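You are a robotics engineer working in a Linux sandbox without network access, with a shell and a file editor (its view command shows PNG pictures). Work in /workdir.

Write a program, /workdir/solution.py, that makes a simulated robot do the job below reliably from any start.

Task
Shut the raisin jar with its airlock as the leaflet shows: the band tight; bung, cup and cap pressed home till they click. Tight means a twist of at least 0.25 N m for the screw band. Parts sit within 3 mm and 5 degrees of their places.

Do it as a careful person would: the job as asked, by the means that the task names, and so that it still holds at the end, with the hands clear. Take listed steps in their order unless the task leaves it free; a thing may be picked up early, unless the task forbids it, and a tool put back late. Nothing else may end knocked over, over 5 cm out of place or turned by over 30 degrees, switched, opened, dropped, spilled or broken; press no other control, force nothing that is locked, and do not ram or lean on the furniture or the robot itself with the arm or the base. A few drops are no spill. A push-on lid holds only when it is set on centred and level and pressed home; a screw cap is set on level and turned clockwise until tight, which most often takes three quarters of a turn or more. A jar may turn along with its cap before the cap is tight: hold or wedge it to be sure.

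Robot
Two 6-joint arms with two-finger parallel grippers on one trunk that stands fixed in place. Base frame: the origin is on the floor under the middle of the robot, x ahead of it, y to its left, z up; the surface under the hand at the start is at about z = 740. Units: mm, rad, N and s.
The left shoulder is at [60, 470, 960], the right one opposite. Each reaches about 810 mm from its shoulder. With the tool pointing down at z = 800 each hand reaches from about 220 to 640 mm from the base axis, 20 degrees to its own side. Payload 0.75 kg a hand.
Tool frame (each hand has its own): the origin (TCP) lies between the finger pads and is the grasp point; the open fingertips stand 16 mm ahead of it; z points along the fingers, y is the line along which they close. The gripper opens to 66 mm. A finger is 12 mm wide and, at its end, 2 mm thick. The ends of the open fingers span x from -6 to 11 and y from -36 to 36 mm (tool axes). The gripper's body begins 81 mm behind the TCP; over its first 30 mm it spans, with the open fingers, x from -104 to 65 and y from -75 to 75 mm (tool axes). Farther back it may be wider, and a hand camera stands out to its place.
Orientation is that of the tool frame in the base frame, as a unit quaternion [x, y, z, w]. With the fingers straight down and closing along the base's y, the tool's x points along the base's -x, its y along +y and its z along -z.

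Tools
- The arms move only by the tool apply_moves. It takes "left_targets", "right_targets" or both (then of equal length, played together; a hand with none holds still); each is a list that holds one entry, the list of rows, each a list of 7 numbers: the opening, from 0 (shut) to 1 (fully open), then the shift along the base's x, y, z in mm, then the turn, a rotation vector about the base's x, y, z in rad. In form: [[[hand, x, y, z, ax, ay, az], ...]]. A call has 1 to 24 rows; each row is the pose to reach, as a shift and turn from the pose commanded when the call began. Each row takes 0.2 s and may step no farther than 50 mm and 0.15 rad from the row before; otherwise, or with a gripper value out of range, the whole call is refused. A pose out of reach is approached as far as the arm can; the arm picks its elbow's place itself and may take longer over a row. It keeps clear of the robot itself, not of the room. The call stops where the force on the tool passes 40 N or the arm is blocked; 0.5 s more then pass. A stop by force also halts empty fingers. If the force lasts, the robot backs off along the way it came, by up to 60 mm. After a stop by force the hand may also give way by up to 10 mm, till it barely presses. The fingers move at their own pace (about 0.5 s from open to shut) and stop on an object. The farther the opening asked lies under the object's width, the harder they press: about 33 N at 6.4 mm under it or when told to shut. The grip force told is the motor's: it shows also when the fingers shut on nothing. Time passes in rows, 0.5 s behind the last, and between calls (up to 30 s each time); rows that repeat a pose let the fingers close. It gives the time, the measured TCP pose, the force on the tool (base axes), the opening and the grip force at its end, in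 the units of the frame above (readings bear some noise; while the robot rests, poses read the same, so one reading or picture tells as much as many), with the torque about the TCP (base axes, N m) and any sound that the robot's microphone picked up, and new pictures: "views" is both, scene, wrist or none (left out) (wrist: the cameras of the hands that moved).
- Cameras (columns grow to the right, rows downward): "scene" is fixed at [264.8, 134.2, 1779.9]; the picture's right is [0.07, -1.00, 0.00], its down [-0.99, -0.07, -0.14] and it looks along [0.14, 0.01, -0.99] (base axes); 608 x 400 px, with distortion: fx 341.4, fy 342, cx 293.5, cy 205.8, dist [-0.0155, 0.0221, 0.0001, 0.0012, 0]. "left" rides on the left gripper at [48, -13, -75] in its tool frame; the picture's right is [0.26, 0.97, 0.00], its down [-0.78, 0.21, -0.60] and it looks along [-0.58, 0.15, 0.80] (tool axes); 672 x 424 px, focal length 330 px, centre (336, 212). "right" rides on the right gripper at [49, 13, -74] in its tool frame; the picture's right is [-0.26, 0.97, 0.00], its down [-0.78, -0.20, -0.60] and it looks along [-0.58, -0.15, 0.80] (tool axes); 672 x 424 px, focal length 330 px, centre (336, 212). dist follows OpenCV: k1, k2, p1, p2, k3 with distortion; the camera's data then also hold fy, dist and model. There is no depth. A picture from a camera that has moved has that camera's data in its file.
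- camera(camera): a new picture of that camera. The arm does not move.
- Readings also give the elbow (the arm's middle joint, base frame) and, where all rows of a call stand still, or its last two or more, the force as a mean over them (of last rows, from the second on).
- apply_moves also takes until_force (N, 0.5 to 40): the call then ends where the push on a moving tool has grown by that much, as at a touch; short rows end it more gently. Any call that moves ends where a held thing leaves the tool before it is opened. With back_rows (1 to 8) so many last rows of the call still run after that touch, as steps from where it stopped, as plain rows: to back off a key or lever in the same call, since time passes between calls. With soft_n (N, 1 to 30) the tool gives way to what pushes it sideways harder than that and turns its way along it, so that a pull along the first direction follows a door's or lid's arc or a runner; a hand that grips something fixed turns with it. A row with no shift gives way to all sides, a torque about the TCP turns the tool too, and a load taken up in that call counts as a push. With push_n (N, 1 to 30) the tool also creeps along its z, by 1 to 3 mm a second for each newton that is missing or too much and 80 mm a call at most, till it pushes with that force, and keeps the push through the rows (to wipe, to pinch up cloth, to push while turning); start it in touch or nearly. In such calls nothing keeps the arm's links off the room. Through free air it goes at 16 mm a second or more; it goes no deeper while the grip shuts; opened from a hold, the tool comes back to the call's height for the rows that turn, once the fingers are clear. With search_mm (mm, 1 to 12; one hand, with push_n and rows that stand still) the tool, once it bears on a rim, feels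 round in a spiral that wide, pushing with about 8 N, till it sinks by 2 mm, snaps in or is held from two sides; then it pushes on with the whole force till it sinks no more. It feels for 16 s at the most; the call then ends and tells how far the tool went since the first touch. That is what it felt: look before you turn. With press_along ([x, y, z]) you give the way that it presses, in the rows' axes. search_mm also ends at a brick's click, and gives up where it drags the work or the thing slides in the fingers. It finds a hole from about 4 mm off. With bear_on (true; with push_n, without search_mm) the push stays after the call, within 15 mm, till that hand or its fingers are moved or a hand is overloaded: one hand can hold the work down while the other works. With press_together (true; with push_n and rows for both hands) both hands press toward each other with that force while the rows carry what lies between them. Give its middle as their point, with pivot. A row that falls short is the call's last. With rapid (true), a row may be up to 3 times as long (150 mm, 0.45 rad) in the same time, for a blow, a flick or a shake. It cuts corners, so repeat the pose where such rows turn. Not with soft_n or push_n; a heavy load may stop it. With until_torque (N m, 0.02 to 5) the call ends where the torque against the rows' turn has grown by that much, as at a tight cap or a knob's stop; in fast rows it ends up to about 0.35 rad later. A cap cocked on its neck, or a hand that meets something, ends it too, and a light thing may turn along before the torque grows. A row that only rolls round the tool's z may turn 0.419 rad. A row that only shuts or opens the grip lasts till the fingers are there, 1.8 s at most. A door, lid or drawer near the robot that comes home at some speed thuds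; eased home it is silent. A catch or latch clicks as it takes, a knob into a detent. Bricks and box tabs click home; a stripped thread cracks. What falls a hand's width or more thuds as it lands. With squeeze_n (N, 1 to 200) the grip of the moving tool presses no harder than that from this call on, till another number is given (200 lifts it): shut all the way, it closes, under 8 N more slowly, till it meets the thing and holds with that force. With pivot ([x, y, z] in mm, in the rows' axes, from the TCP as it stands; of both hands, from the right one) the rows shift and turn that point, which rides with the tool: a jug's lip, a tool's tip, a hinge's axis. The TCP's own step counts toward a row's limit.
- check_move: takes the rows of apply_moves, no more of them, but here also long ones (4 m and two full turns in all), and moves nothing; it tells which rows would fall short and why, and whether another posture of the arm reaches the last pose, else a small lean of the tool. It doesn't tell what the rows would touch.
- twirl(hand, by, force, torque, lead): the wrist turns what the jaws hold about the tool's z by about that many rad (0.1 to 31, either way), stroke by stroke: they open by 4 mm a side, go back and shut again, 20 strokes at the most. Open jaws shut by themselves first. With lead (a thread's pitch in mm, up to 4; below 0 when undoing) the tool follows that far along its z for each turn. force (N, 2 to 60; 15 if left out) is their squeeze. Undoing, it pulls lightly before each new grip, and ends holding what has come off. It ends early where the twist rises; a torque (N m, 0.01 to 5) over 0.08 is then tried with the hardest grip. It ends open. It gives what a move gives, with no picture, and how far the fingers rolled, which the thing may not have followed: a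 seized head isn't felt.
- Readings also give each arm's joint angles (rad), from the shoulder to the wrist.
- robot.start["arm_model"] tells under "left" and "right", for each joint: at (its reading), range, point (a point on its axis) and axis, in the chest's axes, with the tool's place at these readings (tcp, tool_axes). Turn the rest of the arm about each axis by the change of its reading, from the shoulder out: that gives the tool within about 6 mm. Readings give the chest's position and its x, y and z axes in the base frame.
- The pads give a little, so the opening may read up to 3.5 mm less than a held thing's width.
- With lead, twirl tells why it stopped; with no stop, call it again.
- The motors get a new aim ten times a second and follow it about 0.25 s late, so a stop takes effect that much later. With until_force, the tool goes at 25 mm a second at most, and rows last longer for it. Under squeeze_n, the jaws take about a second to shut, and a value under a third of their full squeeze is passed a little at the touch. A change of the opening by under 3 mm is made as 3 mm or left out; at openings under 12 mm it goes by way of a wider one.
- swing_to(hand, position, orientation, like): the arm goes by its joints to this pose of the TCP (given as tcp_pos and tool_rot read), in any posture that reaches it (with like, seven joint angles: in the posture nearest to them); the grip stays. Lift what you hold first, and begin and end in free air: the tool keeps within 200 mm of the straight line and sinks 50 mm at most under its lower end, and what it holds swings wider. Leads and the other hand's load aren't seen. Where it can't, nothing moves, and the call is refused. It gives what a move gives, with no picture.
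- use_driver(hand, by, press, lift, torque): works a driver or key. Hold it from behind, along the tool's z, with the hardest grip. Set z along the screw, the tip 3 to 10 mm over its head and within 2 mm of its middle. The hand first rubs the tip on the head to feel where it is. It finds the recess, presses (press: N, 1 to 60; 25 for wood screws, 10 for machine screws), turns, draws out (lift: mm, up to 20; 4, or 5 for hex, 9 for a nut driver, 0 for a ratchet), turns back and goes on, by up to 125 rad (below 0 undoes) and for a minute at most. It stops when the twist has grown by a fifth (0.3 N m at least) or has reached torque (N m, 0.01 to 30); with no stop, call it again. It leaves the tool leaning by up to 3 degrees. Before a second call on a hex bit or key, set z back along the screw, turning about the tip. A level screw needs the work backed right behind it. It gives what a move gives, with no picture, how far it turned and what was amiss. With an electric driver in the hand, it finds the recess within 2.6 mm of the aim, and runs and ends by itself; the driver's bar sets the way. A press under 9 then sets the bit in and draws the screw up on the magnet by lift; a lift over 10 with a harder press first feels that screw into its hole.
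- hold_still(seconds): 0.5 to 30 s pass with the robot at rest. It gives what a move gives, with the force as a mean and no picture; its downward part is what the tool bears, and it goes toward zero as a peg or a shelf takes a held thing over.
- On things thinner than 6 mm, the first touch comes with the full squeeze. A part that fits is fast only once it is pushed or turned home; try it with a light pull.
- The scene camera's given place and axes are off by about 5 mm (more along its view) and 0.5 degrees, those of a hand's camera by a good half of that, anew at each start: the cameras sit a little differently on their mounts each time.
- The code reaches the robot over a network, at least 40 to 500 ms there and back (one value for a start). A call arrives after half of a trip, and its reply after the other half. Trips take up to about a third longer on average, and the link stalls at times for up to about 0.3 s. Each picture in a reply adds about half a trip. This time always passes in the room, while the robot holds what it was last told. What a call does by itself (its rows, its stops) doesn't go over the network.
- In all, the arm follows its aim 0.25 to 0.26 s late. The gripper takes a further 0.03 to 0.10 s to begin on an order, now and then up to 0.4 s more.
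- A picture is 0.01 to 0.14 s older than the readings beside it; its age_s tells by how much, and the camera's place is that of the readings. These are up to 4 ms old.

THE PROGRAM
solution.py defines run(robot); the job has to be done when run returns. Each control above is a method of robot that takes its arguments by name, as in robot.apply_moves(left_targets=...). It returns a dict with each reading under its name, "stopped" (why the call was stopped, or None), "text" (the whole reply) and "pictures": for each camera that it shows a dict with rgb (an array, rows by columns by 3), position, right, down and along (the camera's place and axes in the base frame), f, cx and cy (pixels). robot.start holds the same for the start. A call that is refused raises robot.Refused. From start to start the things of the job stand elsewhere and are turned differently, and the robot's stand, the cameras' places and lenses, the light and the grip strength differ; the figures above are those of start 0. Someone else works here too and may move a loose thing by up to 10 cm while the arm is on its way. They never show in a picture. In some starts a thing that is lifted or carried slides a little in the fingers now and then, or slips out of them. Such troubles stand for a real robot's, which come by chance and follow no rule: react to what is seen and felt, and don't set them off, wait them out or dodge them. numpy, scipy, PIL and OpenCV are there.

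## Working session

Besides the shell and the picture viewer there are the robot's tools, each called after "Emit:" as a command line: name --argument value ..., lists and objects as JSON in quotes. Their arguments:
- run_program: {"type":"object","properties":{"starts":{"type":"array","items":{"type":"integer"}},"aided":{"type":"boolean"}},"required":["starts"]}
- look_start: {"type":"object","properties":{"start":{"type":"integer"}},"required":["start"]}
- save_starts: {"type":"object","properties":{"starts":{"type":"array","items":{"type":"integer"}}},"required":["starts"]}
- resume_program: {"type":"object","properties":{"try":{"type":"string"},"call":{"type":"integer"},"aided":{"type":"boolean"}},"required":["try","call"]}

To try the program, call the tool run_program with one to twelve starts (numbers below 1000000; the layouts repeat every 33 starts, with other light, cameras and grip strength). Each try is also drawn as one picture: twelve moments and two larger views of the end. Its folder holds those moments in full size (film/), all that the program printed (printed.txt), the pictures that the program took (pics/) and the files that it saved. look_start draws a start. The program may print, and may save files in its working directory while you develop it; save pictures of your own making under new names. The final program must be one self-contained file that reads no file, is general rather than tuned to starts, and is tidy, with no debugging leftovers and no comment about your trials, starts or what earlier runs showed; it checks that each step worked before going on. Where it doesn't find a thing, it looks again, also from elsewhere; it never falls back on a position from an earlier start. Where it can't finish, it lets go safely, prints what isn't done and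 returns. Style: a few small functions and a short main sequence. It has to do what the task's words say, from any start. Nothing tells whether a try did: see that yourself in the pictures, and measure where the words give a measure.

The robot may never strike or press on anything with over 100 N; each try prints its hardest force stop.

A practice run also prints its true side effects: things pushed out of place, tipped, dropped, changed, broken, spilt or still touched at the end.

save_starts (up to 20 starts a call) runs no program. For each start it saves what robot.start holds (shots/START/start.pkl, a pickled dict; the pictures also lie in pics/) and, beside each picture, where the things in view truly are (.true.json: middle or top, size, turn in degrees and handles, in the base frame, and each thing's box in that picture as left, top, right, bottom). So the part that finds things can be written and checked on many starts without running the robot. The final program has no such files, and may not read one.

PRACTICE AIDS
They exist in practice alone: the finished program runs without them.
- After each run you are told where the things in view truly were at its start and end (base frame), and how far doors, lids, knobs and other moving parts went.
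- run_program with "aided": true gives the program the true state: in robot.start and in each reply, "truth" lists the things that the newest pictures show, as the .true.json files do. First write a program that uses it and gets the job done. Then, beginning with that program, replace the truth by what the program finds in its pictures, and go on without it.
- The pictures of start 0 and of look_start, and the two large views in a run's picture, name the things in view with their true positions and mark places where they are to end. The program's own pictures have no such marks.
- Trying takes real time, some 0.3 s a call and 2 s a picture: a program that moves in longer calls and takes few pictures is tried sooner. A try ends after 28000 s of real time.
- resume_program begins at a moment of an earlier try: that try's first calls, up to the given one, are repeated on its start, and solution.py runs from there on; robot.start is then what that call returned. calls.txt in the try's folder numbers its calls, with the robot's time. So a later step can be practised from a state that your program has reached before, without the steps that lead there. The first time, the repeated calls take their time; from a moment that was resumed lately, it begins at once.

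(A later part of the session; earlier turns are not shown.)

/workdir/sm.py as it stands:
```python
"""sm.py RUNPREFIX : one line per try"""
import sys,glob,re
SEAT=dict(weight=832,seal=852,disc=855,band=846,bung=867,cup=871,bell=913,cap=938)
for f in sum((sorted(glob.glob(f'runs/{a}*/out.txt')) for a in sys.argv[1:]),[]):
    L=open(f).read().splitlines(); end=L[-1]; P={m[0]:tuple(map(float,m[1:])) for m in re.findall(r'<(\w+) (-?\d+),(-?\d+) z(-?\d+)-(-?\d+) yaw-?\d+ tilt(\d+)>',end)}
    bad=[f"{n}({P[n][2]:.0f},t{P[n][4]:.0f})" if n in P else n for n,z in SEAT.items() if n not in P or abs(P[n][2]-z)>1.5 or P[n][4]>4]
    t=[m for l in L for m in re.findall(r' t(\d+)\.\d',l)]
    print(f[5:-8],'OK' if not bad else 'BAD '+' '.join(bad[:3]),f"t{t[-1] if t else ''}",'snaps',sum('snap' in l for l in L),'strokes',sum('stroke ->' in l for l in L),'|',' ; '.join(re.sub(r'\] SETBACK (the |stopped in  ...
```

```bash
cd /workdir && python sm.py 026 && wc -l src/*.py
```

```text
026_start41 BAD weight(740,t0) seal(740,t0) disc(740,t0) t205 snaps 0 strokes 0 | 85 fingers missed the weight ; 108 fingers missed the weight ; 127 fingers missed the weight ; 131 weight cannot be reached ; 132 weight cannot be reached ; 133 weight cannot be reached ; 134 weight cannot be reached ; 135 weight cannot be reached
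026_start42 OK t1126 snaps 4 strokes 5 | 198 band is not where it seemed to be
026_start43 BAD cup(737,t90) bell(740,t0) cap(740,t0) t1077 snaps 1 strokes 4 | 412 jar is not where it was ; 460 jar is not where it was ; 608 jar is not where it was
026_start45 OK t1037 snaps 3 strokes 4 | 
026_start49 OK t1126 snaps 3 strokes 4 | 660 fingers met something by the cap
026_start50 OK t1023 snaps 3 strokes 5 | 35 weight is not where it seemed to be
026_start51 OK t955 snaps 3 strokes 6 | 
026_start52 OK t1597 snaps 2 strokes 6 | 192 band is not where it seemed to be ; 643 cap is not to be seen on the jar ; 651 cap is not to be seen on the jar ; 682 fingers missed the cap ; 718 fingers missed the cap ; 752 fingers missed the cap ; 792 fingers missed the cap ; 825 fingers missed the cap ; 859 fingers missed the cap
026_start53 OK t1331 snaps 3 strokes 5 | 204 band is not where it seemed to be
026_start54 OK t1009 snaps 4 strokes 7 | 137 disc cannot be reached
026_start55 BAD band(852,t0) bung(740,t0) cup(740,t90) t495 snaps 0 strokes 0 | 63 weight is not where it seemed to be ; 290 band is not to be seen on the jar ; 300 band is not to be seen on the jar ; 320 jar cannot be brought into reach ; 321 jar cannot be brought into reach ; 327 jar is not where it seemed to be ; 336 jar is not where it seemed to be ; 360 jar is not where it seemed to be ; 383 jar is not
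026_start64 BAD seal(851,t7) cup(735,t90) bell(740,t0) t911 snaps 1 strokes 5 | 99 fingers met something by the seal ; 225 seal does not lie level ; 553 fingers met something by the cup ; 568 fingers met something by the cup ; 584 fingers met something by the cup ; 607 fingers met something by the cup ; 623 fingers met something by the cup ; 641 fingers met something by the cup ; 657 fingers met something b
  159 src/a_motion.py
   24 src/b_parts.py
   53 src/c_view.py
   49 src/d_find.py
  122 src/e_fit.py
   60 src/f_hand.py
   71 src/g_plan.py
  121 src/h_bench.py
  254 src/i_grasp.py
  329 src/j_steps.py
 1242 total
```

```bash
cd /workdir && cat src/a_motion.py src/b_parts.py src/c_view.py
```

```text
from collections import namedtuple
from copy import copy
from functools import cached_property
from heapq import heappop, heappush

import cv2
import numpy as np
from scipy.linalg import block_diag
from scipy.spatial import cKDTree
from scipy.spatial.transform import Rotation as Rot

UP = np.array([0., 0, 1])
TABLE = 740.
SHOULDER = {'left': np.array([60., 470, 960]), 'right': np.array([60., -470, 960])}
UPPER, FORE, HAND = np.hypot(60, 300), 300., 200.
JAWS = 66.


class Setback(Exception):
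    """A step didn't work, and has to be begun again."""


def unit(v):
    v = np.asarray(v, float)
    return v / np.maximum(np.linalg.norm(v, axis=-1, keepdims=True), 1e-9)


def turn(vector):
    return Rot.from_rotvec(vector).as_matrix()


def rotvec(R):
    return Rot.from_matrix(R).as_rotvec()


def rz(a):
    c, s = np.cos(a), np.sin(a)
    return np.array([[c, -s, 0], [s, c, 0], [0, 0, 1]])


def ry(a):
    c, s = np.cos(a), np.sin(a)
    return np.array([[c, 0, s], [0, 1, 0], [-s, 0, c]])


def between(a, b):
    """The shortest rotation that takes direction a to direction b."""
    return turn(unit(np.cross(a, b)) * np.arccos(np.clip(a @ b, -1, 1)))


def tool_rot(heading, tilt=0.):
    """Fingers down, leaning out along the heading by tilt, with the camera behind them."""
    return rz(heading) @ ry(np.pi - tilt)


def bearing(side, p):
    return np.arctan2(p[1] - SHOULDER[side][1], p[0] - SHOULDER[side][0])


def fk(side, q):
    fore = rz(q[0]) @ ry(q[1] + q[2])
    R = fore @ rz(q[3]) @ ry(q[4]) @ rz(q[5])
    return SHOULDER[side] + UPPER * (rz(q[0]) @ ry(q[1]))[:, 2] + FORE * fore[:, 2] + HAND * R[:, 2], R


def ik(side, p, R):
    w = p - HAND * R[:, 2] - SHOULDER[side]
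    bend = np.arccos(np.clip((w @ w - UPPER ** 2 - FORE ** 2) / (2 * UPPER * FORE), -1, 1))
    waist = np.arctan2(w[1], w[0])
    lift = np.arctan2(np.hypot(w[0], w[1]), w[2]) - np.arctan2(FORE * np.sin(bend), UPPER + FORE * np.cos(bend))
    M = (rz(waist) @ ry(lift + bend)).T @ R
    s = 1 if M[0, 2] >= 0 else -1
    return np.array([waist, lift, bend, np.arctan2(s * M[1, 2], s * M[0, 2]),
                     s * np.arccos(np.clip(M[2, 2], -1, 1)), np.arctan2(s * M[2, 1], -s * M[2, 0])])


class Arm:
    """One arm. `pos` and `rot` are read from it, `aim` is the pose it was last told to take."""
    RUN_UP = np.array([.018, .038, .025, .022, -.022, .022])
    USUAL_LAG = np.array([-.005, .008, .006, -.003, .003, -.003])
    STIFFNESS = np.array([150e3, 216e3, 200e3, 60e3, 89e3, 20e3])

    def __init__(self, robot, side):
        self.robot, self.side, self.opening, self.lag, self.clicked = robot, side, 1., self.USUAL_LAG, False
        self.mirror = -1 if side == 'left' else 1
        self.note(robot.start)
        self.aim, self.adrift, self.settled = (self.pos, self.rot), True, self.pos

    def note(self, reply):
        self.pos = np.array(reply[self.side + '_tcp_pos'])
        self.rot = Rot.from_quat(reply[self.side + '_tool_rot']).as_matrix()
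        self.width = reply[self.side + '_gripper_width']
        self.twist = -self.rot[:, 2] @ reply[self.side + '_torque']
        self.clicked |= any(sound in str(reply.get('heard')) for sound in ('snap', 'click'))
        return reply

    def play(self, poses, **how):
        p0, R0 = self.aim
        rows = [[self.opening, *map(float, p - p0), *map(float, rotvec(R @ R0.T))] for p, R in poses]
        reply = self.note(self.robot.apply_moves(**{self.side + '_targets': [rows]}, **how))
        self.aim = (self.pos, self.rot) if reply['stopped'] else poses[-1]
        self.adrift = self.adrift or bool(reply['stopped'])
        return reply

    def follow(self, poses, step=40.):
        path = [self.aim]
        for p, R in poses:
            p0, R0 = path[-1]
            swing = rotvec(R @ R0.T)
            n = int(max(np.linalg.norm(p - p0) / step, np.linalg.norm(swing) / .14)) + 1
            path += [(p0 + (p - p0) * i / n, turn(swing * i / n) @ R0) for i in range(1, n + 1)]
        for i in range(1, len(path), 24):
            if why := self.play(path[i:i + 24])['stopped']:
                raise Setback(why.split(';')[0])

    def shift(self, by, step=12.):
        self.follow([(self.aim[0] + by, self.aim[1])], step)

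    def advance(self, by, give=4.5):
        """Move so far in short steps, or till the hand falls behind its aim by `give` mm, as at a touch. Gives the way left."""
        goal, way, lead = self.pos + by, unit(by), self.aim[0] - self.pos
        while True:
            left, lag = (goal - self.pos) @ way, (self.aim[0] - self.pos - lead) @ way
            if left < .8:
                return 0.
            if lag > give:
                self.shift((1 - lag) * way)
                return left
            self.shift(min(left, give + 1.5 - lag) * way + .5 * (goal - self.pos - left * way), 3.5)

    def jaws(self, width, **how):
        self.opening = float(np.clip(width / JAWS, 0, 1))
        self.play([self.aim], **how)

    def swing(self, p, R):
        q = ik(self.side, p, R) * [self.mirror, 1, 1, self.mirror, 1, self.mirror] + np.array([0, -1, 1, 0, 0, 0]) * np.arctan2(60, 300)
        reply = self.note(self.robot.swing_to(hand=self.side, position=p.tolist(), orientation=Rot.from_matrix(R).as_quat().tolist(), like=np.insert(q, 2, 0).tolist()))
        self.aim, self.adrift = (self.pos, self.rot) if reply['stopped'] else (p, R), bool(reply['stopped'])
        if reply['stopped']:
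            raise Setback(reply['stopped'].split(';')[0])

    def settle(self, p, R, within=.8, tries=3):
        """Come down to a pose with every joint running the same way each time, so that its friction cancels."""
        for _ in range(tries):
            q = ik(self.side, p, R) - self.lag
            if self.adrift:
                self.swing(*fk(self.side, q - self.RUN_UP))
            self.follow([fk(self.side, q - share * self.RUN_UP) for share in (1, 1, .6, .3, .1, 0)])
            lag = np.clip(ik(self.side, self.pos, self.rot) - q, self.USUAL_LAG - .03, self.USUAL_LAG + .03)
            self.lag = self.lag + (lag - self.lag) * (.5 if np.linalg.norm(p - self.settled) < 25 else .9)
            self.settled = p
            if np.linalg.norm((p - self.pos) * [1, 1, .3]) < within:
                break

    def pressing(self, p, R, force):
        """The aim with which the soft joints push with this force when the tool is held at p, R."""
        q = ik(self.side, p, R)
        levers = np.array([(fk(self.side, q + 1e-4 * e)[0] - fk(self.side, q)[0]) * 1e4 for e in np.eye(6)])
        return fk(self.side, q + levers @ force / self.STIFFNESS)


Pose = namedtuple('Pose', 'pos axis quality', defaults=(UP, 0.))
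Shape = namedtuple('Shape', 'tubes rings domes', defaults=([], []))
Part = namedtuple('Part', 'radius height colour patches tubes seat gloss', defaults=([], 0., .25))
PARTS = {
    'jar': Part(40, 100, (-.64, .02, .09), [(28, 80), (30, 40)]),
    'weight': Part(21, 23, (-.12, -.32, .12), [(8, 11), (16, 10)], [(0, 20.8, .5, 10.4), (0, 7.8, 11, 22.5)], 92),
    'seal': Part(27, 9, (-.29, .41, -.3), [(23, 8)], [(19.4, 22.1, .7, 6), (19.1, 26.7, 6, 9.3)], 112),
    'disc': Part(27, 14, (.18, -.08, .16), [(17, 9), (23, 8)], [(8.6, 18.5, .6, 6), (8, 26.9, 6.1, 9.1), (9.1, 13, 9.2, 21.1)], 115),
    'band': Part(31, 21, (-.3, .06, -.36), [(25.5, 20), (27, 12)], [(28, 30.4, -.3, 18), (19.8, 30.1, 17.8, 21)], 106.5, .42),
    'bung': Part(13, 19, (-.87, -.07, .17), [(8, 15), (5, 8)], [(4.3, 7.7, 1.2, 10.5), (5.5, 12.9, 10.7, 19.3)], 126.5),
    'cup': Part(44, 28, (.04, -.125, .2), [(9, 16)], [(0, 4.1, 1.2, 15), (0, 7.4, 15, 22), (0, 15.9, 28.2, 50.1), (13.4, 15.9, 51, 76)], 131),
    'bell': Part(10, 30, (-.28, -.66, .55), [(5, 24), (5, 10)], [(0, 9.6, .4, 29.5)], 173),
    'cap': Part(19.5, 12, (-.5, .78, .13), [(6, 11), (14, 9)], [(0, 19.2, .3, 11.8)], 198.5),
    'block': Part(24, 20, (-.5, .16, -.05), [(10, 20), (19, 12)], [(4.1, 23.9, .4, 20)])}
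GLASS = [[(40.3, 40), (40.4, 84), (38, 90.5), (34.2, 98.3)], [(37.4, 40), (37.6, 83), (31, 96.5)]]


def jar_shape(mounted):
    """The jar with the parts that are on it."""
    tubes = [(ri, ro, lo + PARTS[n].seat, hi + PARTS[n].seat) for n in mounted if n not in ('weight', 'bell') for ri, ro, lo, hi in PARTS[n].tubes]
    mouth, raisins = [(23.2, 118, 1.9)], [(12.9, 92, np.pi), (15.8, 91.5, np.pi)]
    return Shape(tubes, [] if tubes else mouth if mounted else mouth + raisins, GLASS)


class View:
    """One picture and the camera that took it."""

    def __init__(self, picture, shift=0.):
        self.rgb, self.f, self.mid = picture['rgb'], picture['f'], np.array([picture['cx'], picture['cy']]) - .5
        if 'dist' in picture:
            lens = [np.array([[self.f, 0, self.mid[0]], [0, fy, self.mid[1]], [0, 0, 1]]) for fy in (picture['fy'], self.f)]
            self.rgb = cv2.undistort(self.rgb, lens[0], np.array(picture['dist']), None, lens[1])
        self.axes = Rot.from_matrix([picture['right'], picture['down'], picture['along']]).as_matrix()
        self.eye = np.array(picture['position']) + shift
        self.log = cv2.GaussianBlur(np.log(self.rgb.astype(np.float32) + 20), (0, 0), .8)
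        self.open = np.zeros(self.rgb.shape[:2], np.uint8)
        self.open[4:-4, 4:-4] = 1
        self.solids = []

    @cached_property
    def edge_maps(self):
        """How clear an edge lies at each open pixel, for twelve directions across it."""
        gx, gy = cv2.Sobel(self.log, -1, 1, 0, scale=1 / 8), cv2.Sobel(self.log, -1, 0, 1, scale=1 / 8)
        c, s = (cv2.GaussianBlur(g.sum(2), (0, 0), .8) for g in (gx * gx - gy * gy, 2 * gx * gy))
        e = np.sqrt(np.maximum([c * np.float32(np.cos(a)) + s * np.float32(np.sin(a)) for a in np.arange(12) * np.pi / 6], 0))
        return e / (e + .03) * self.open

    def project(self, P):
        q = (P - self.eye) @ self.axes.T
        return q[..., :2] / np.maximum(q[..., 2:], 1) * self.f + self.mid

    def ray(self, pixel):
        return unit(np.r_[(pixel - self.mid) / self.f, 1] @ self.axes)

    def at(self, image, pixels):
        u = np.clip(np.rint(pixels), 0, np.array(image.shape[1::-1]) - 1).astype(int)
        return image[u[..., 1], u[..., 0]]

    def cover(self, P):
        hull = cv2.convexHull(np.int32(self.project(P)))
        cv2.fillConvexPoly(self.open, hull, 0)
        cv2.polylines(self.open, [hull], True, 0, 7)

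    @cached_property
    def tints(self):
        """Each pixel's brightness, redness and blueness against the table's."""
        pixels = self.project(table_grid((330, 620), (-200, 330), 6))
        seen = self.at(self.open, pixels) > 0
        d = self.log - np.median(self.at(self.log, pixels)[seen] if seen.sum() > 50 else self.log[self.open > 0], 0)
        return np.dstack([d.mean(2), d[..., 0] - d[..., 1], d[..., 2] - d[..., 1]])


def table_grid(xs, ys, step):
    x, y = np.meshgrid(np.arange(*xs, step), np.arange(*ys, step))
    return np.stack([x, y, np.full(x.shape, TABLE)], -1).reshape(-1, 3)
```

```bash
cd /workdir && cat src/d_find.py src/e_fit.py src/f_hand.py src/g_plan.py
```

```text
def circle(r, z=0., n=16):
    a = np.linspace(0, 2 * np.pi, n, endpoint=False)
    return np.c_[r * np.cos(a), r * np.sin(a), np.full(n, z)]


def likeness(tints, colour, gloss, loose=1.):
    """How well tints match a colour whose brightness varies by `gloss`."""
    spread = np.r_[gloss, loose * (.04 + .17 * np.abs(colour[1:]) + .05 * np.hypot(*colour[1:]))]
    return np.exp(-.5 * (((tints - colour) / spread) ** 2).sum(-1))


def bare(tints):
    """How much each pixel looks like the bare table, lit or in shade."""
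    return likeness(tints, np.zeros(3), .5)


def shows(view, name, pose):
    """Whether the top of a part in this pose has the part's colour. The cup has none."""
    inner, outer, _, top = PARTS[name].tubes[-1]
    pixels = view.project(pose.pos + circle((inner + outer) / 2, top) @ between(UP, pose.axis).T)
    return name == 'cup' or likeness(view.at(view.tints, pixels), PARTS[name].colour, .6, 1.7) @ view.at(view.open, pixels) > .5 * view.at(view.open, pixels).sum()


def spot(view, part, places, weights, filled=None):
    """Which of these places on the table looks most like the part: (score, its middle's place, its stem's heading)."""
    cup = part is PARTS['cup']
    like, table = likeness(view.tints, part.colour, part.gloss) * view.open, np.where(view.open, bare(view.tints), .5)
    seen = lambda image, offsets: view.at(image, view.project(places[:, None] + offsets)).mean(1)
    inside, best = np.vstack([circle(r, z) for r, z in part.patches]), (0., places[0], 0.)
    weights = weights * seen(view.open, [UP * part.height / 2])
    likely = np.argsort(-seen(like, inside) * weights)[:3000]
    places, weights = places[likely], weights[likely]
    if filled is not None:
        weights = weights * (1 - seen(table, filled))
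    for heading in np.radians(np.arange(0, 360, 12)) if cup else [0.]:
        rings = [circle(part.radius + gap) for gap in (3.5, 8)]
        if cup:
            inside, rings = CUP_INSIDE @ rz(heading).T, [(CUP_AROUND * grow) @ rz(heading).T for grow in (1, 1.2)]
        behind = UP * part.height * (unit((places - view.eye) * [1, 1, 0]) @ unit(rings[0]).T > .1)[..., None]
        score = weights * seen(like, inside) * (1 - seen(like, rings[0] + behind)) ** 2 * (.1 + seen(table, rings[1] + behind))
        if score.max() > best[0]:
            best = score.max(), places[score.argmax()], heading
    return best


CUP_INSIDE = np.array([(x, y, 16) for x in (-19, -8, 8, 19) for y in (-11, 0, 11)] + [(x, 0, 16) for x in (29, 35, 41, 47)])
CUP_AROUND = np.array([(x, s * y, 0) for x, y in ((-28, 5), (-28, 13), (-19, 20), (-4, 20), (9, 20), (22, 20), (35, 13), (46, 10), (57, 3)) for s in (-1, 1)])


def hidden(P, eye, tubes, pose, grow=-.15):
    """Which points the tubes hide from the eye."""
    z0, dz = (eye - pose.pos) @ pose.axis, (P - eye) @ pose.axis + 1e-9
    a, d = eye - pose.pos - z0 * pose.axis, P - eye - dz[:, None] * pose.axis
    nearest, out = -(d @ a) / ((d * d).sum(1) + 1e-9), np.zeros(len(P), bool)
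    radius = lambda t: np.linalg.norm(a + d * t[:, None], axis=1)
    for inner, outer, low, high in tubes:
        t0, t1 = np.sort([(low - grow - z0) / dz, (high + grow - z0) / dz], 0)
        t0, t1 = np.maximum(t0, 0), np.minimum(t1, 1)
        out |= (t0 < t1) & (radius(np.clip(nearest, t0, t1)) < outer + grow) & (np.maximum(radius(t0), radius(t1)) > inner - grow)
    return out


def outline(view, shape, pose, gap=1.6):
    """The points of a round thing's edges that the camera sees, and the edges' directions there."""
    height = (view.eye - pose.pos) @ pose.axis
    near = view.eye - pose.pos - height * pose.axis
    distance, near = np.linalg.norm(near), unit(near)
    across, P, T = np.cross(pose.axis, near), [], []

    def add(r, z, a, upright=False):
        r, z, a = (v[:, None] for v in np.broadcast_arrays(r, z, a))
        P.append(pose.pos + z * pose.axis + r * (np.cos(a) * near + np.sin(a) * across))
        T.append(pose.axis + 0 * a if upright else np.cos(a) * across - np.sin(a) * near)

    for r, z, span in shape.rings + [(r, z, np.pi) for ri, ro, lo, hi in shape.tubes for r, z in ((ro, hi), (ro, lo), (ri, hi))]:
        add(r, z, np.linspace(-span, span, int(2 * span * r / gap), endpoint=False))
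    for r, lo, hi in [tube[1:] for tube in shape.tubes] + [(*dome[0], dome[1][1]) for dome in shape.domes]:
        for side in (1, -1) if distance > 1.2 * r else ():
            add(r, np.arange(lo + gap, hi - gap / 2, 1.5 * gap), side * np.arccos(r / distance), True)
    for dome in map(np.array, shape.domes):
        a = np.linspace(-np.pi, np.pi, int(240 / gap))
        i = ((dome[:, :1] - distance * np.cos(a)) / (height - dome[:, 1:])).argmax(0)
        add(*dome[i[i > 0]].T, a[i > 0])
    P, T = np.vstack(P), np.vstack(T)
    keep = ~hidden(P, view.eye, shape.tubes, pose) & (view.at(view.open, view.project(P)) > 0)
    for tubes, other in view.solids:
        keep &= ~hidden(P, view.eye, tubes, other, 1.)
    return P[keep], T[keep]


def normals(view, P, T):
    u = view.project(P)
    return u, unit(view.project(P + .05 * T) - u) @ [[0, 1], [-1, 0]]


def lattice(steps, spread):
    """The points of a lattice with these steps (rows) that lie within twice the spread (rows), and how far out each lies."""
    n = (2 * np.linalg.norm(spread @ np.linalg.inv(steps), axis=0)).astype(int)
    points = np.stack(np.meshgrid(*(np.arange(-k, k + 1) for k in n)), -1).reshape(-1, 3) @ steps
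    out = ((points @ np.linalg.inv(spread)) ** 2).sum(1) / 4
    return points[out <= 1], out[out <= 1]


def search(view, P, T, guess, shifts, tilts):
    """The few poses near the guess that lay its edge points best on the picture's edges."""
    n, middle = normals(view, P, T)[1], P.mean(0)
    maps, (rows, columns) = view.edge_maps.ravel(), view.open.shape
    way = np.rint(np.arctan2(n[:, 1], n[:, 0]) * 12 / np.pi).astype(np.int32) % 12
    step = 2 * np.linalg.norm(middle - view.eye) / view.f
    shifts, far = lattice(np.diag([step, step, 4 * step]) @ between(UP, unit(view.eye - middle)).T, shifts)
    tilts, steep = lattice(np.diag([.035, .035, 9]) @ between(UP, guess.axis).T, tilts)
    moved, scores = np.float32(shifts @ view.axes.T).T[..., None], []
    for tilt, cost in zip(tilts, steep):
        x, y, z = np.float32((middle + (P - middle) @ turn(tilt).T - view.eye) @ view.axes.T).T[:, None] + moved
        u, v = (np.clip(w * view.f / z + float(mid + .5), 0, size - 1).astype(np.int32) for w, mid, size in zip((x, y), view.mid, (columns, rows)))
        scores.append(maps[(way * rows + v) * columns + u].mean(1) - .015 * (far + cost))
    scores, poses = np.array(scores), []
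    while len(poses) < 6 and scores.max() > 0:
        i, j = np.unravel_index(scores.argmax(), scores.shape)
        poses.append(Pose(middle + shifts[j] + turn(tilts[i]) @ (guess.pos - middle), turn(tilts[i]) @ guess.axis))
        scores[np.ix_(np.linalg.norm(tilts - tilts[i], axis=1) < .055, np.linalg.norm(shifts - shifts[j], axis=1) < 3.5)] = 0
    return poses


def nearest_edge(view, u, n, reach):
    """How far along each normal the nearest clear edge lies, and how clear it is."""
    along = np.arange(-2 * reach - 1, 2 * reach + 1.1, .5)
    at = np.float32(u[:, None] + n[:, None] * along[:, None])
    colours = cv2.remap(view.log, at[..., 0], at[..., 1], cv2.INTER_LINEAR, borderMode=cv2.BORDER_REPLICATE)
    e, along = np.linalg.norm(colours[:, 2:] - colours[:, :-2], axis=2), along[2:-2]
    a, b, c = e[:, :-2], e[:, 1:-1], e[:, 2:]
    i = (((b >= a) & (b >= c)) * b / (b + .05) * np.exp(-.5 * (along / reach) ** 2)).argmax(1)
    a, b, c = (v[np.arange(len(u)), i] for v in (a, b, c))
    return along[i] + .25 * np.clip((a - c) / (a - 2 * b + c - 1e-9), -1, 1), b * b / (b * b + .03 ** 2)


def refine(view, edges, pose, guess, lever, prior):
    """Draw the edges onto the picture's. The pose's quality is the share that fits, less what it strays from the guess."""
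    for window in (3, 2.5, 2, 2, 1.5, 1.5, 1.2, 1.2):
        P, T = edges(pose)
        if len(P) < 15:
            return guess._replace(quality=0.)
        (u, n), middle = normals(view, P, T), pose.pos + lever * pose.axis
        d, clear = nearest_edge(view, u, n, window)
        moves = [*np.eye(3), *(np.cross(e, P - middle) for e in np.eye(3))]
        J = np.array([((view.project(P + 1e-3 * m) - u) * n).sum(1) * 1e3 for m in moves]).T
        back, x = np.r_[guess.pos + lever * guess.axis - middle, np.cross(pose.axis, guess.axis)], np.zeros(6)
        for _ in range(4):
            w = clear * view.at(view.open, u) / (1 + ((d - J @ x) * 2.5 / window) ** 2) ** 2
            x = np.linalg.solve(J.T @ (J * w[:, None]) + prior, J.T @ (w * d) + prior @ back)
        axis = turn(x[3:]) @ pose.axis
        pose = Pose(middle + x[:3] - lever * axis, axis, (w.sum() - .15 * back @ prior @ back) / max(len(P), 55))
    return pose


def align(view, edges, guess, off, lean, frame=np.eye(3)):
    """Fit a thing's edges(pose) to the picture. The guess is good to `off` mm along and `lean` rad about the frame's axes."""
    P, T = edges(guess)
    if len(P) < 15:
        return guess._replace(quality=0.)
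    shifts, tilts = (frame * off).T, (frame * lean).T
    prior = 7 * np.linalg.inv(block_diag(shifts.T @ shifts, tilts.T @ tilts))
    starts = search(view, P[::len(P) // 130 + 1], T[::len(P) // 130 + 1], guess, shifts, tilts)
    lever = (P.mean(0) - guess.pos) @ guess.axis
    return max((refine(view, edges, pose, guess, lever, prior) for pose in starts + [guess]), key=lambda pose: pose.quality)


def fit(view, shape, guess, off, lean, frame=np.eye(3)):
    return align(view, lambda pose: outline(view, shape, pose), guess, off, lean, frame)


FINGER = np.array([[7.5, 0, 16], [-2.2, 0, 16], [7.5, 2.6, 16], [-28.9, 7.3, -60], [23.3, 34.2, -60], [23.3, 7.3, -60], [-28.9, 34.2, -60]])


class Hand(Arm):
    """An arm with its camera. `up` is where the true vertical lies in its readings."""

    def __init__(self, robot, side):
        super().__init__(robot, side)
        view = View(robot.start['pictures'][side])
        self.mount = self.rot.T @ (view.eye - self.pos), view.axes @ self.rot
        self.askew, self.plumb, self.floor, self.held = np.zeros(3), UP, TABLE, None
        self.rest = np.array([300., -560 * self.mirror, 1040]), tool_rot(-.3 * self.mirror, .3)

    def up_at(self, p):
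        return rz(bearing(self.side, p)) @ self.plumb

    @property
    def up(self):
        return self.up_at(self.pos)

    def learn(self, pose, trust=.8):
        """Take note of the vertical and the table's height from a thing that stands on it."""
        self.plumb = unit(trust * rz(-bearing(self.side, self.pos)) @ pose.axis + (1 - trust) * self.plumb)
        self.floor += trust * (pose.pos[2] - self.floor)

    def expect(self, place, height=0.):
        """How a thing that stands at this place on the table will show in the readings."""
        up = self.up_at(place)
        return Pose(np.r_[place[:2], self.floor] + height * (UP - up), up)

    def fingers(self):
        return [((FINGER + [0, self.width / 2, 0]) * [1, s, 1]) @ self.rot.T + self.pos for s in (1, -1)]

    def look(self, fingers=False):
        view = View(self.robot.camera(camera=self.side)['pictures'][self.side])
        self.rot = view.axes.T @ self.mount[1]
        self.pos = view.eye - self.rot @ self.mount[0]
        view.eye = view.eye + self.rot @ self.askew
        for finger in [] if fingers else self.fingers():
            view.cover(finger)
        return view

    def calibrate(self):
        """See from the fingers' edges how far the camera sits off its given place."""
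        view = self.look(fingers=True)
        lines = [(f[a], f[b], t) for f in self.fingers() for a, b, ts in (
            (0, 1, np.linspace(.2, .8, 10)), (1, 3, np.linspace(.03, .675, 30)), (2, 4, np.linspace(.025, .3, 20))) for t in ts]
        P, T = np.array([a + (b - a) * t for a, b, t in lines]), unit([b - a for a, b, t in lines])
        found = align(view, lambda pose: (P + pose.pos - self.pos, T), Pose(self.pos), 6, 1e-5)
        if found.quality > .4:
            self.askew = self.askew + self.rot.T @ (self.pos - found.pos)
        return found.quality > .4

    def local(self, pose):
        return pose._replace(pos=self.rot.T @ (pose.pos - self.pos), axis=self.rot.T @ pose.axis)

    def world(self, pose):
        return pose._replace(pos=self.pos + self.rot @ pose.pos, axis=self.rot @ pose.axis)


def box(x0, x1, y0, y1, z0, z1):
    axes = [np.linspace(a, b, int((b - a) / 16) + 2) for a, b in ((x0, x1), (y0, y1), (z0, z1))]
    P = np.stack(np.meshgrid(*axes), -1).reshape(-1, 3)
    return P[((P == P.min(0)) | (P == P.max(0))).any(1)]


BODY = np.vstack([box(-35, 35, -75, 75, -125, -76), box(-104, -35, -35, 35, -125, -80),
                  box(35, 70, -36, 36, -125, -68), box(-40, 40, -40, 40, -240, -125)])
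FINGER_HULL = np.array([(x, y, z) for z, back, front, out in (
    (16, -2, 8, 2.6), (8, -5, 9, 6), (0, -8, 11, 9.3), (-10, -11, 13, 13.5), (-21, -15, 16, 18),
    (-41, -23, 34, 30), (-58, -25, 34, 36), (-76, -25, 34, 42)) for x in (back, (back + front) / 2, front) for y in (0, out)])


def reachable(side, p, R):
    q = ik(side, p, R)
    return q[2] > .36 and q[1] < 1.4 and abs(q[3]) < 1.45 and .2 < abs(q[4]) < 1.75 and abs(q[5]) < 2.9


def clearance(side, p, R, width, posts):
    """The least gap between the arm and the upright posts (x, y, radius, top), the table, or a leaflet leaning behind."""
    q = ik(side, p, R)
    elbow, wrist = SHOULDER[side] + UPPER * (rz(q[0]) @ ry(q[1]))[:, 2], p - HAND * R[:, 2]
    finger, body = FINGER_HULL + [0, width / 2, 0], BODY @ R.T + p
    P = np.vstack([finger @ R.T + p, (finger * [1, -1, 1]) @ R.T + p, body, np.linspace(wrist, elbow, 12)])
    aside = np.hypot(P[:, :1] - posts[:, 0], P[:, 1:2] - posts[:, 1]) - posts[:, 2]
    gaps = np.maximum(aside, P[:, 2:] - posts[:, 3]).min(1)
    gaps[-12:] -= 45
    behind = max(580, p[0] + 25) + .72 * (body[:, 2] - TABLE) - body[:, 0]
    return min(gaps.min(), body[:, 2].min() - TABLE, behind.min() + 10)


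def pose_cost(side, p, R, width, posts, above=30):
    """How awkward this tool pose is; infinite where it or the way down to it is out of reach or blocked."""
    if not (reachable(side, p, R) and reachable(side, p + UP * above, R)):
        return np.inf
    gap, q = clearance(side, p, R, width, posts), ik(side, p, R)
    return max(0, 16 - gap) ** 2 * .05 + .3 * abs(q[5]) + .5 * abs(q[3]) + 3 * max(0, .6 - q[2]) + 20 * max(0, q[1] - 1.25) if gap > 3 else np.inf


def raised(side, p, R, z=0., most=1.3):
    """The pose over p at height z or more, leaning outward as far as the arm's reach asks."""
    p, across = np.r_[p[:2], max(z, p[2])], rz(bearing(side, p))[:, 1]
    for lean in np.arange(0, most, .05):
        q = ik(side, p, turn(-lean * across) @ R)
        if q[2] > .4 and q[1] < 1.39:
            return p, turn(-lean * across) @ R
    return p, R


def sweep(side, a, b):
    """Poses from a to b with the joints turning evenly."""
    qa, qb = ik(side, *a), ik(side, *b)
    n = int(np.max(abs(qb - qa) / [.06, .06, .1, .13, .13, .13])) + 1
    return [fk(side, q) for q in np.linspace(qa, qb, n + 1)]


def travel(hand, p, R, posts):
    """Go to a pose by the lowest way that passes well over everything. Only a swing gets the wrist bent the other way."""
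    for z in np.arange(TABLE + 70, 1100, 25):
        path = sweep(hand.side, raised(hand.side, *hand.aim, z), raised(hand.side, p, R, z))
        if all(clearance(hand.side, *pose, JAWS, posts) > 55 for pose in path):
            break
    bends = np.array([ik(hand.side, *pose)[4] for pose in path])
    if bends[0] * bends[-1] < 0:
        straight = np.flatnonzero(abs(bends) < .3)
        hand.follow(path[:straight[0] + 1])
        path = path[straight[-1]:]
        hand.swing(*path[0])
    hand.follow(path + [(p + UP * 15, R)])
```

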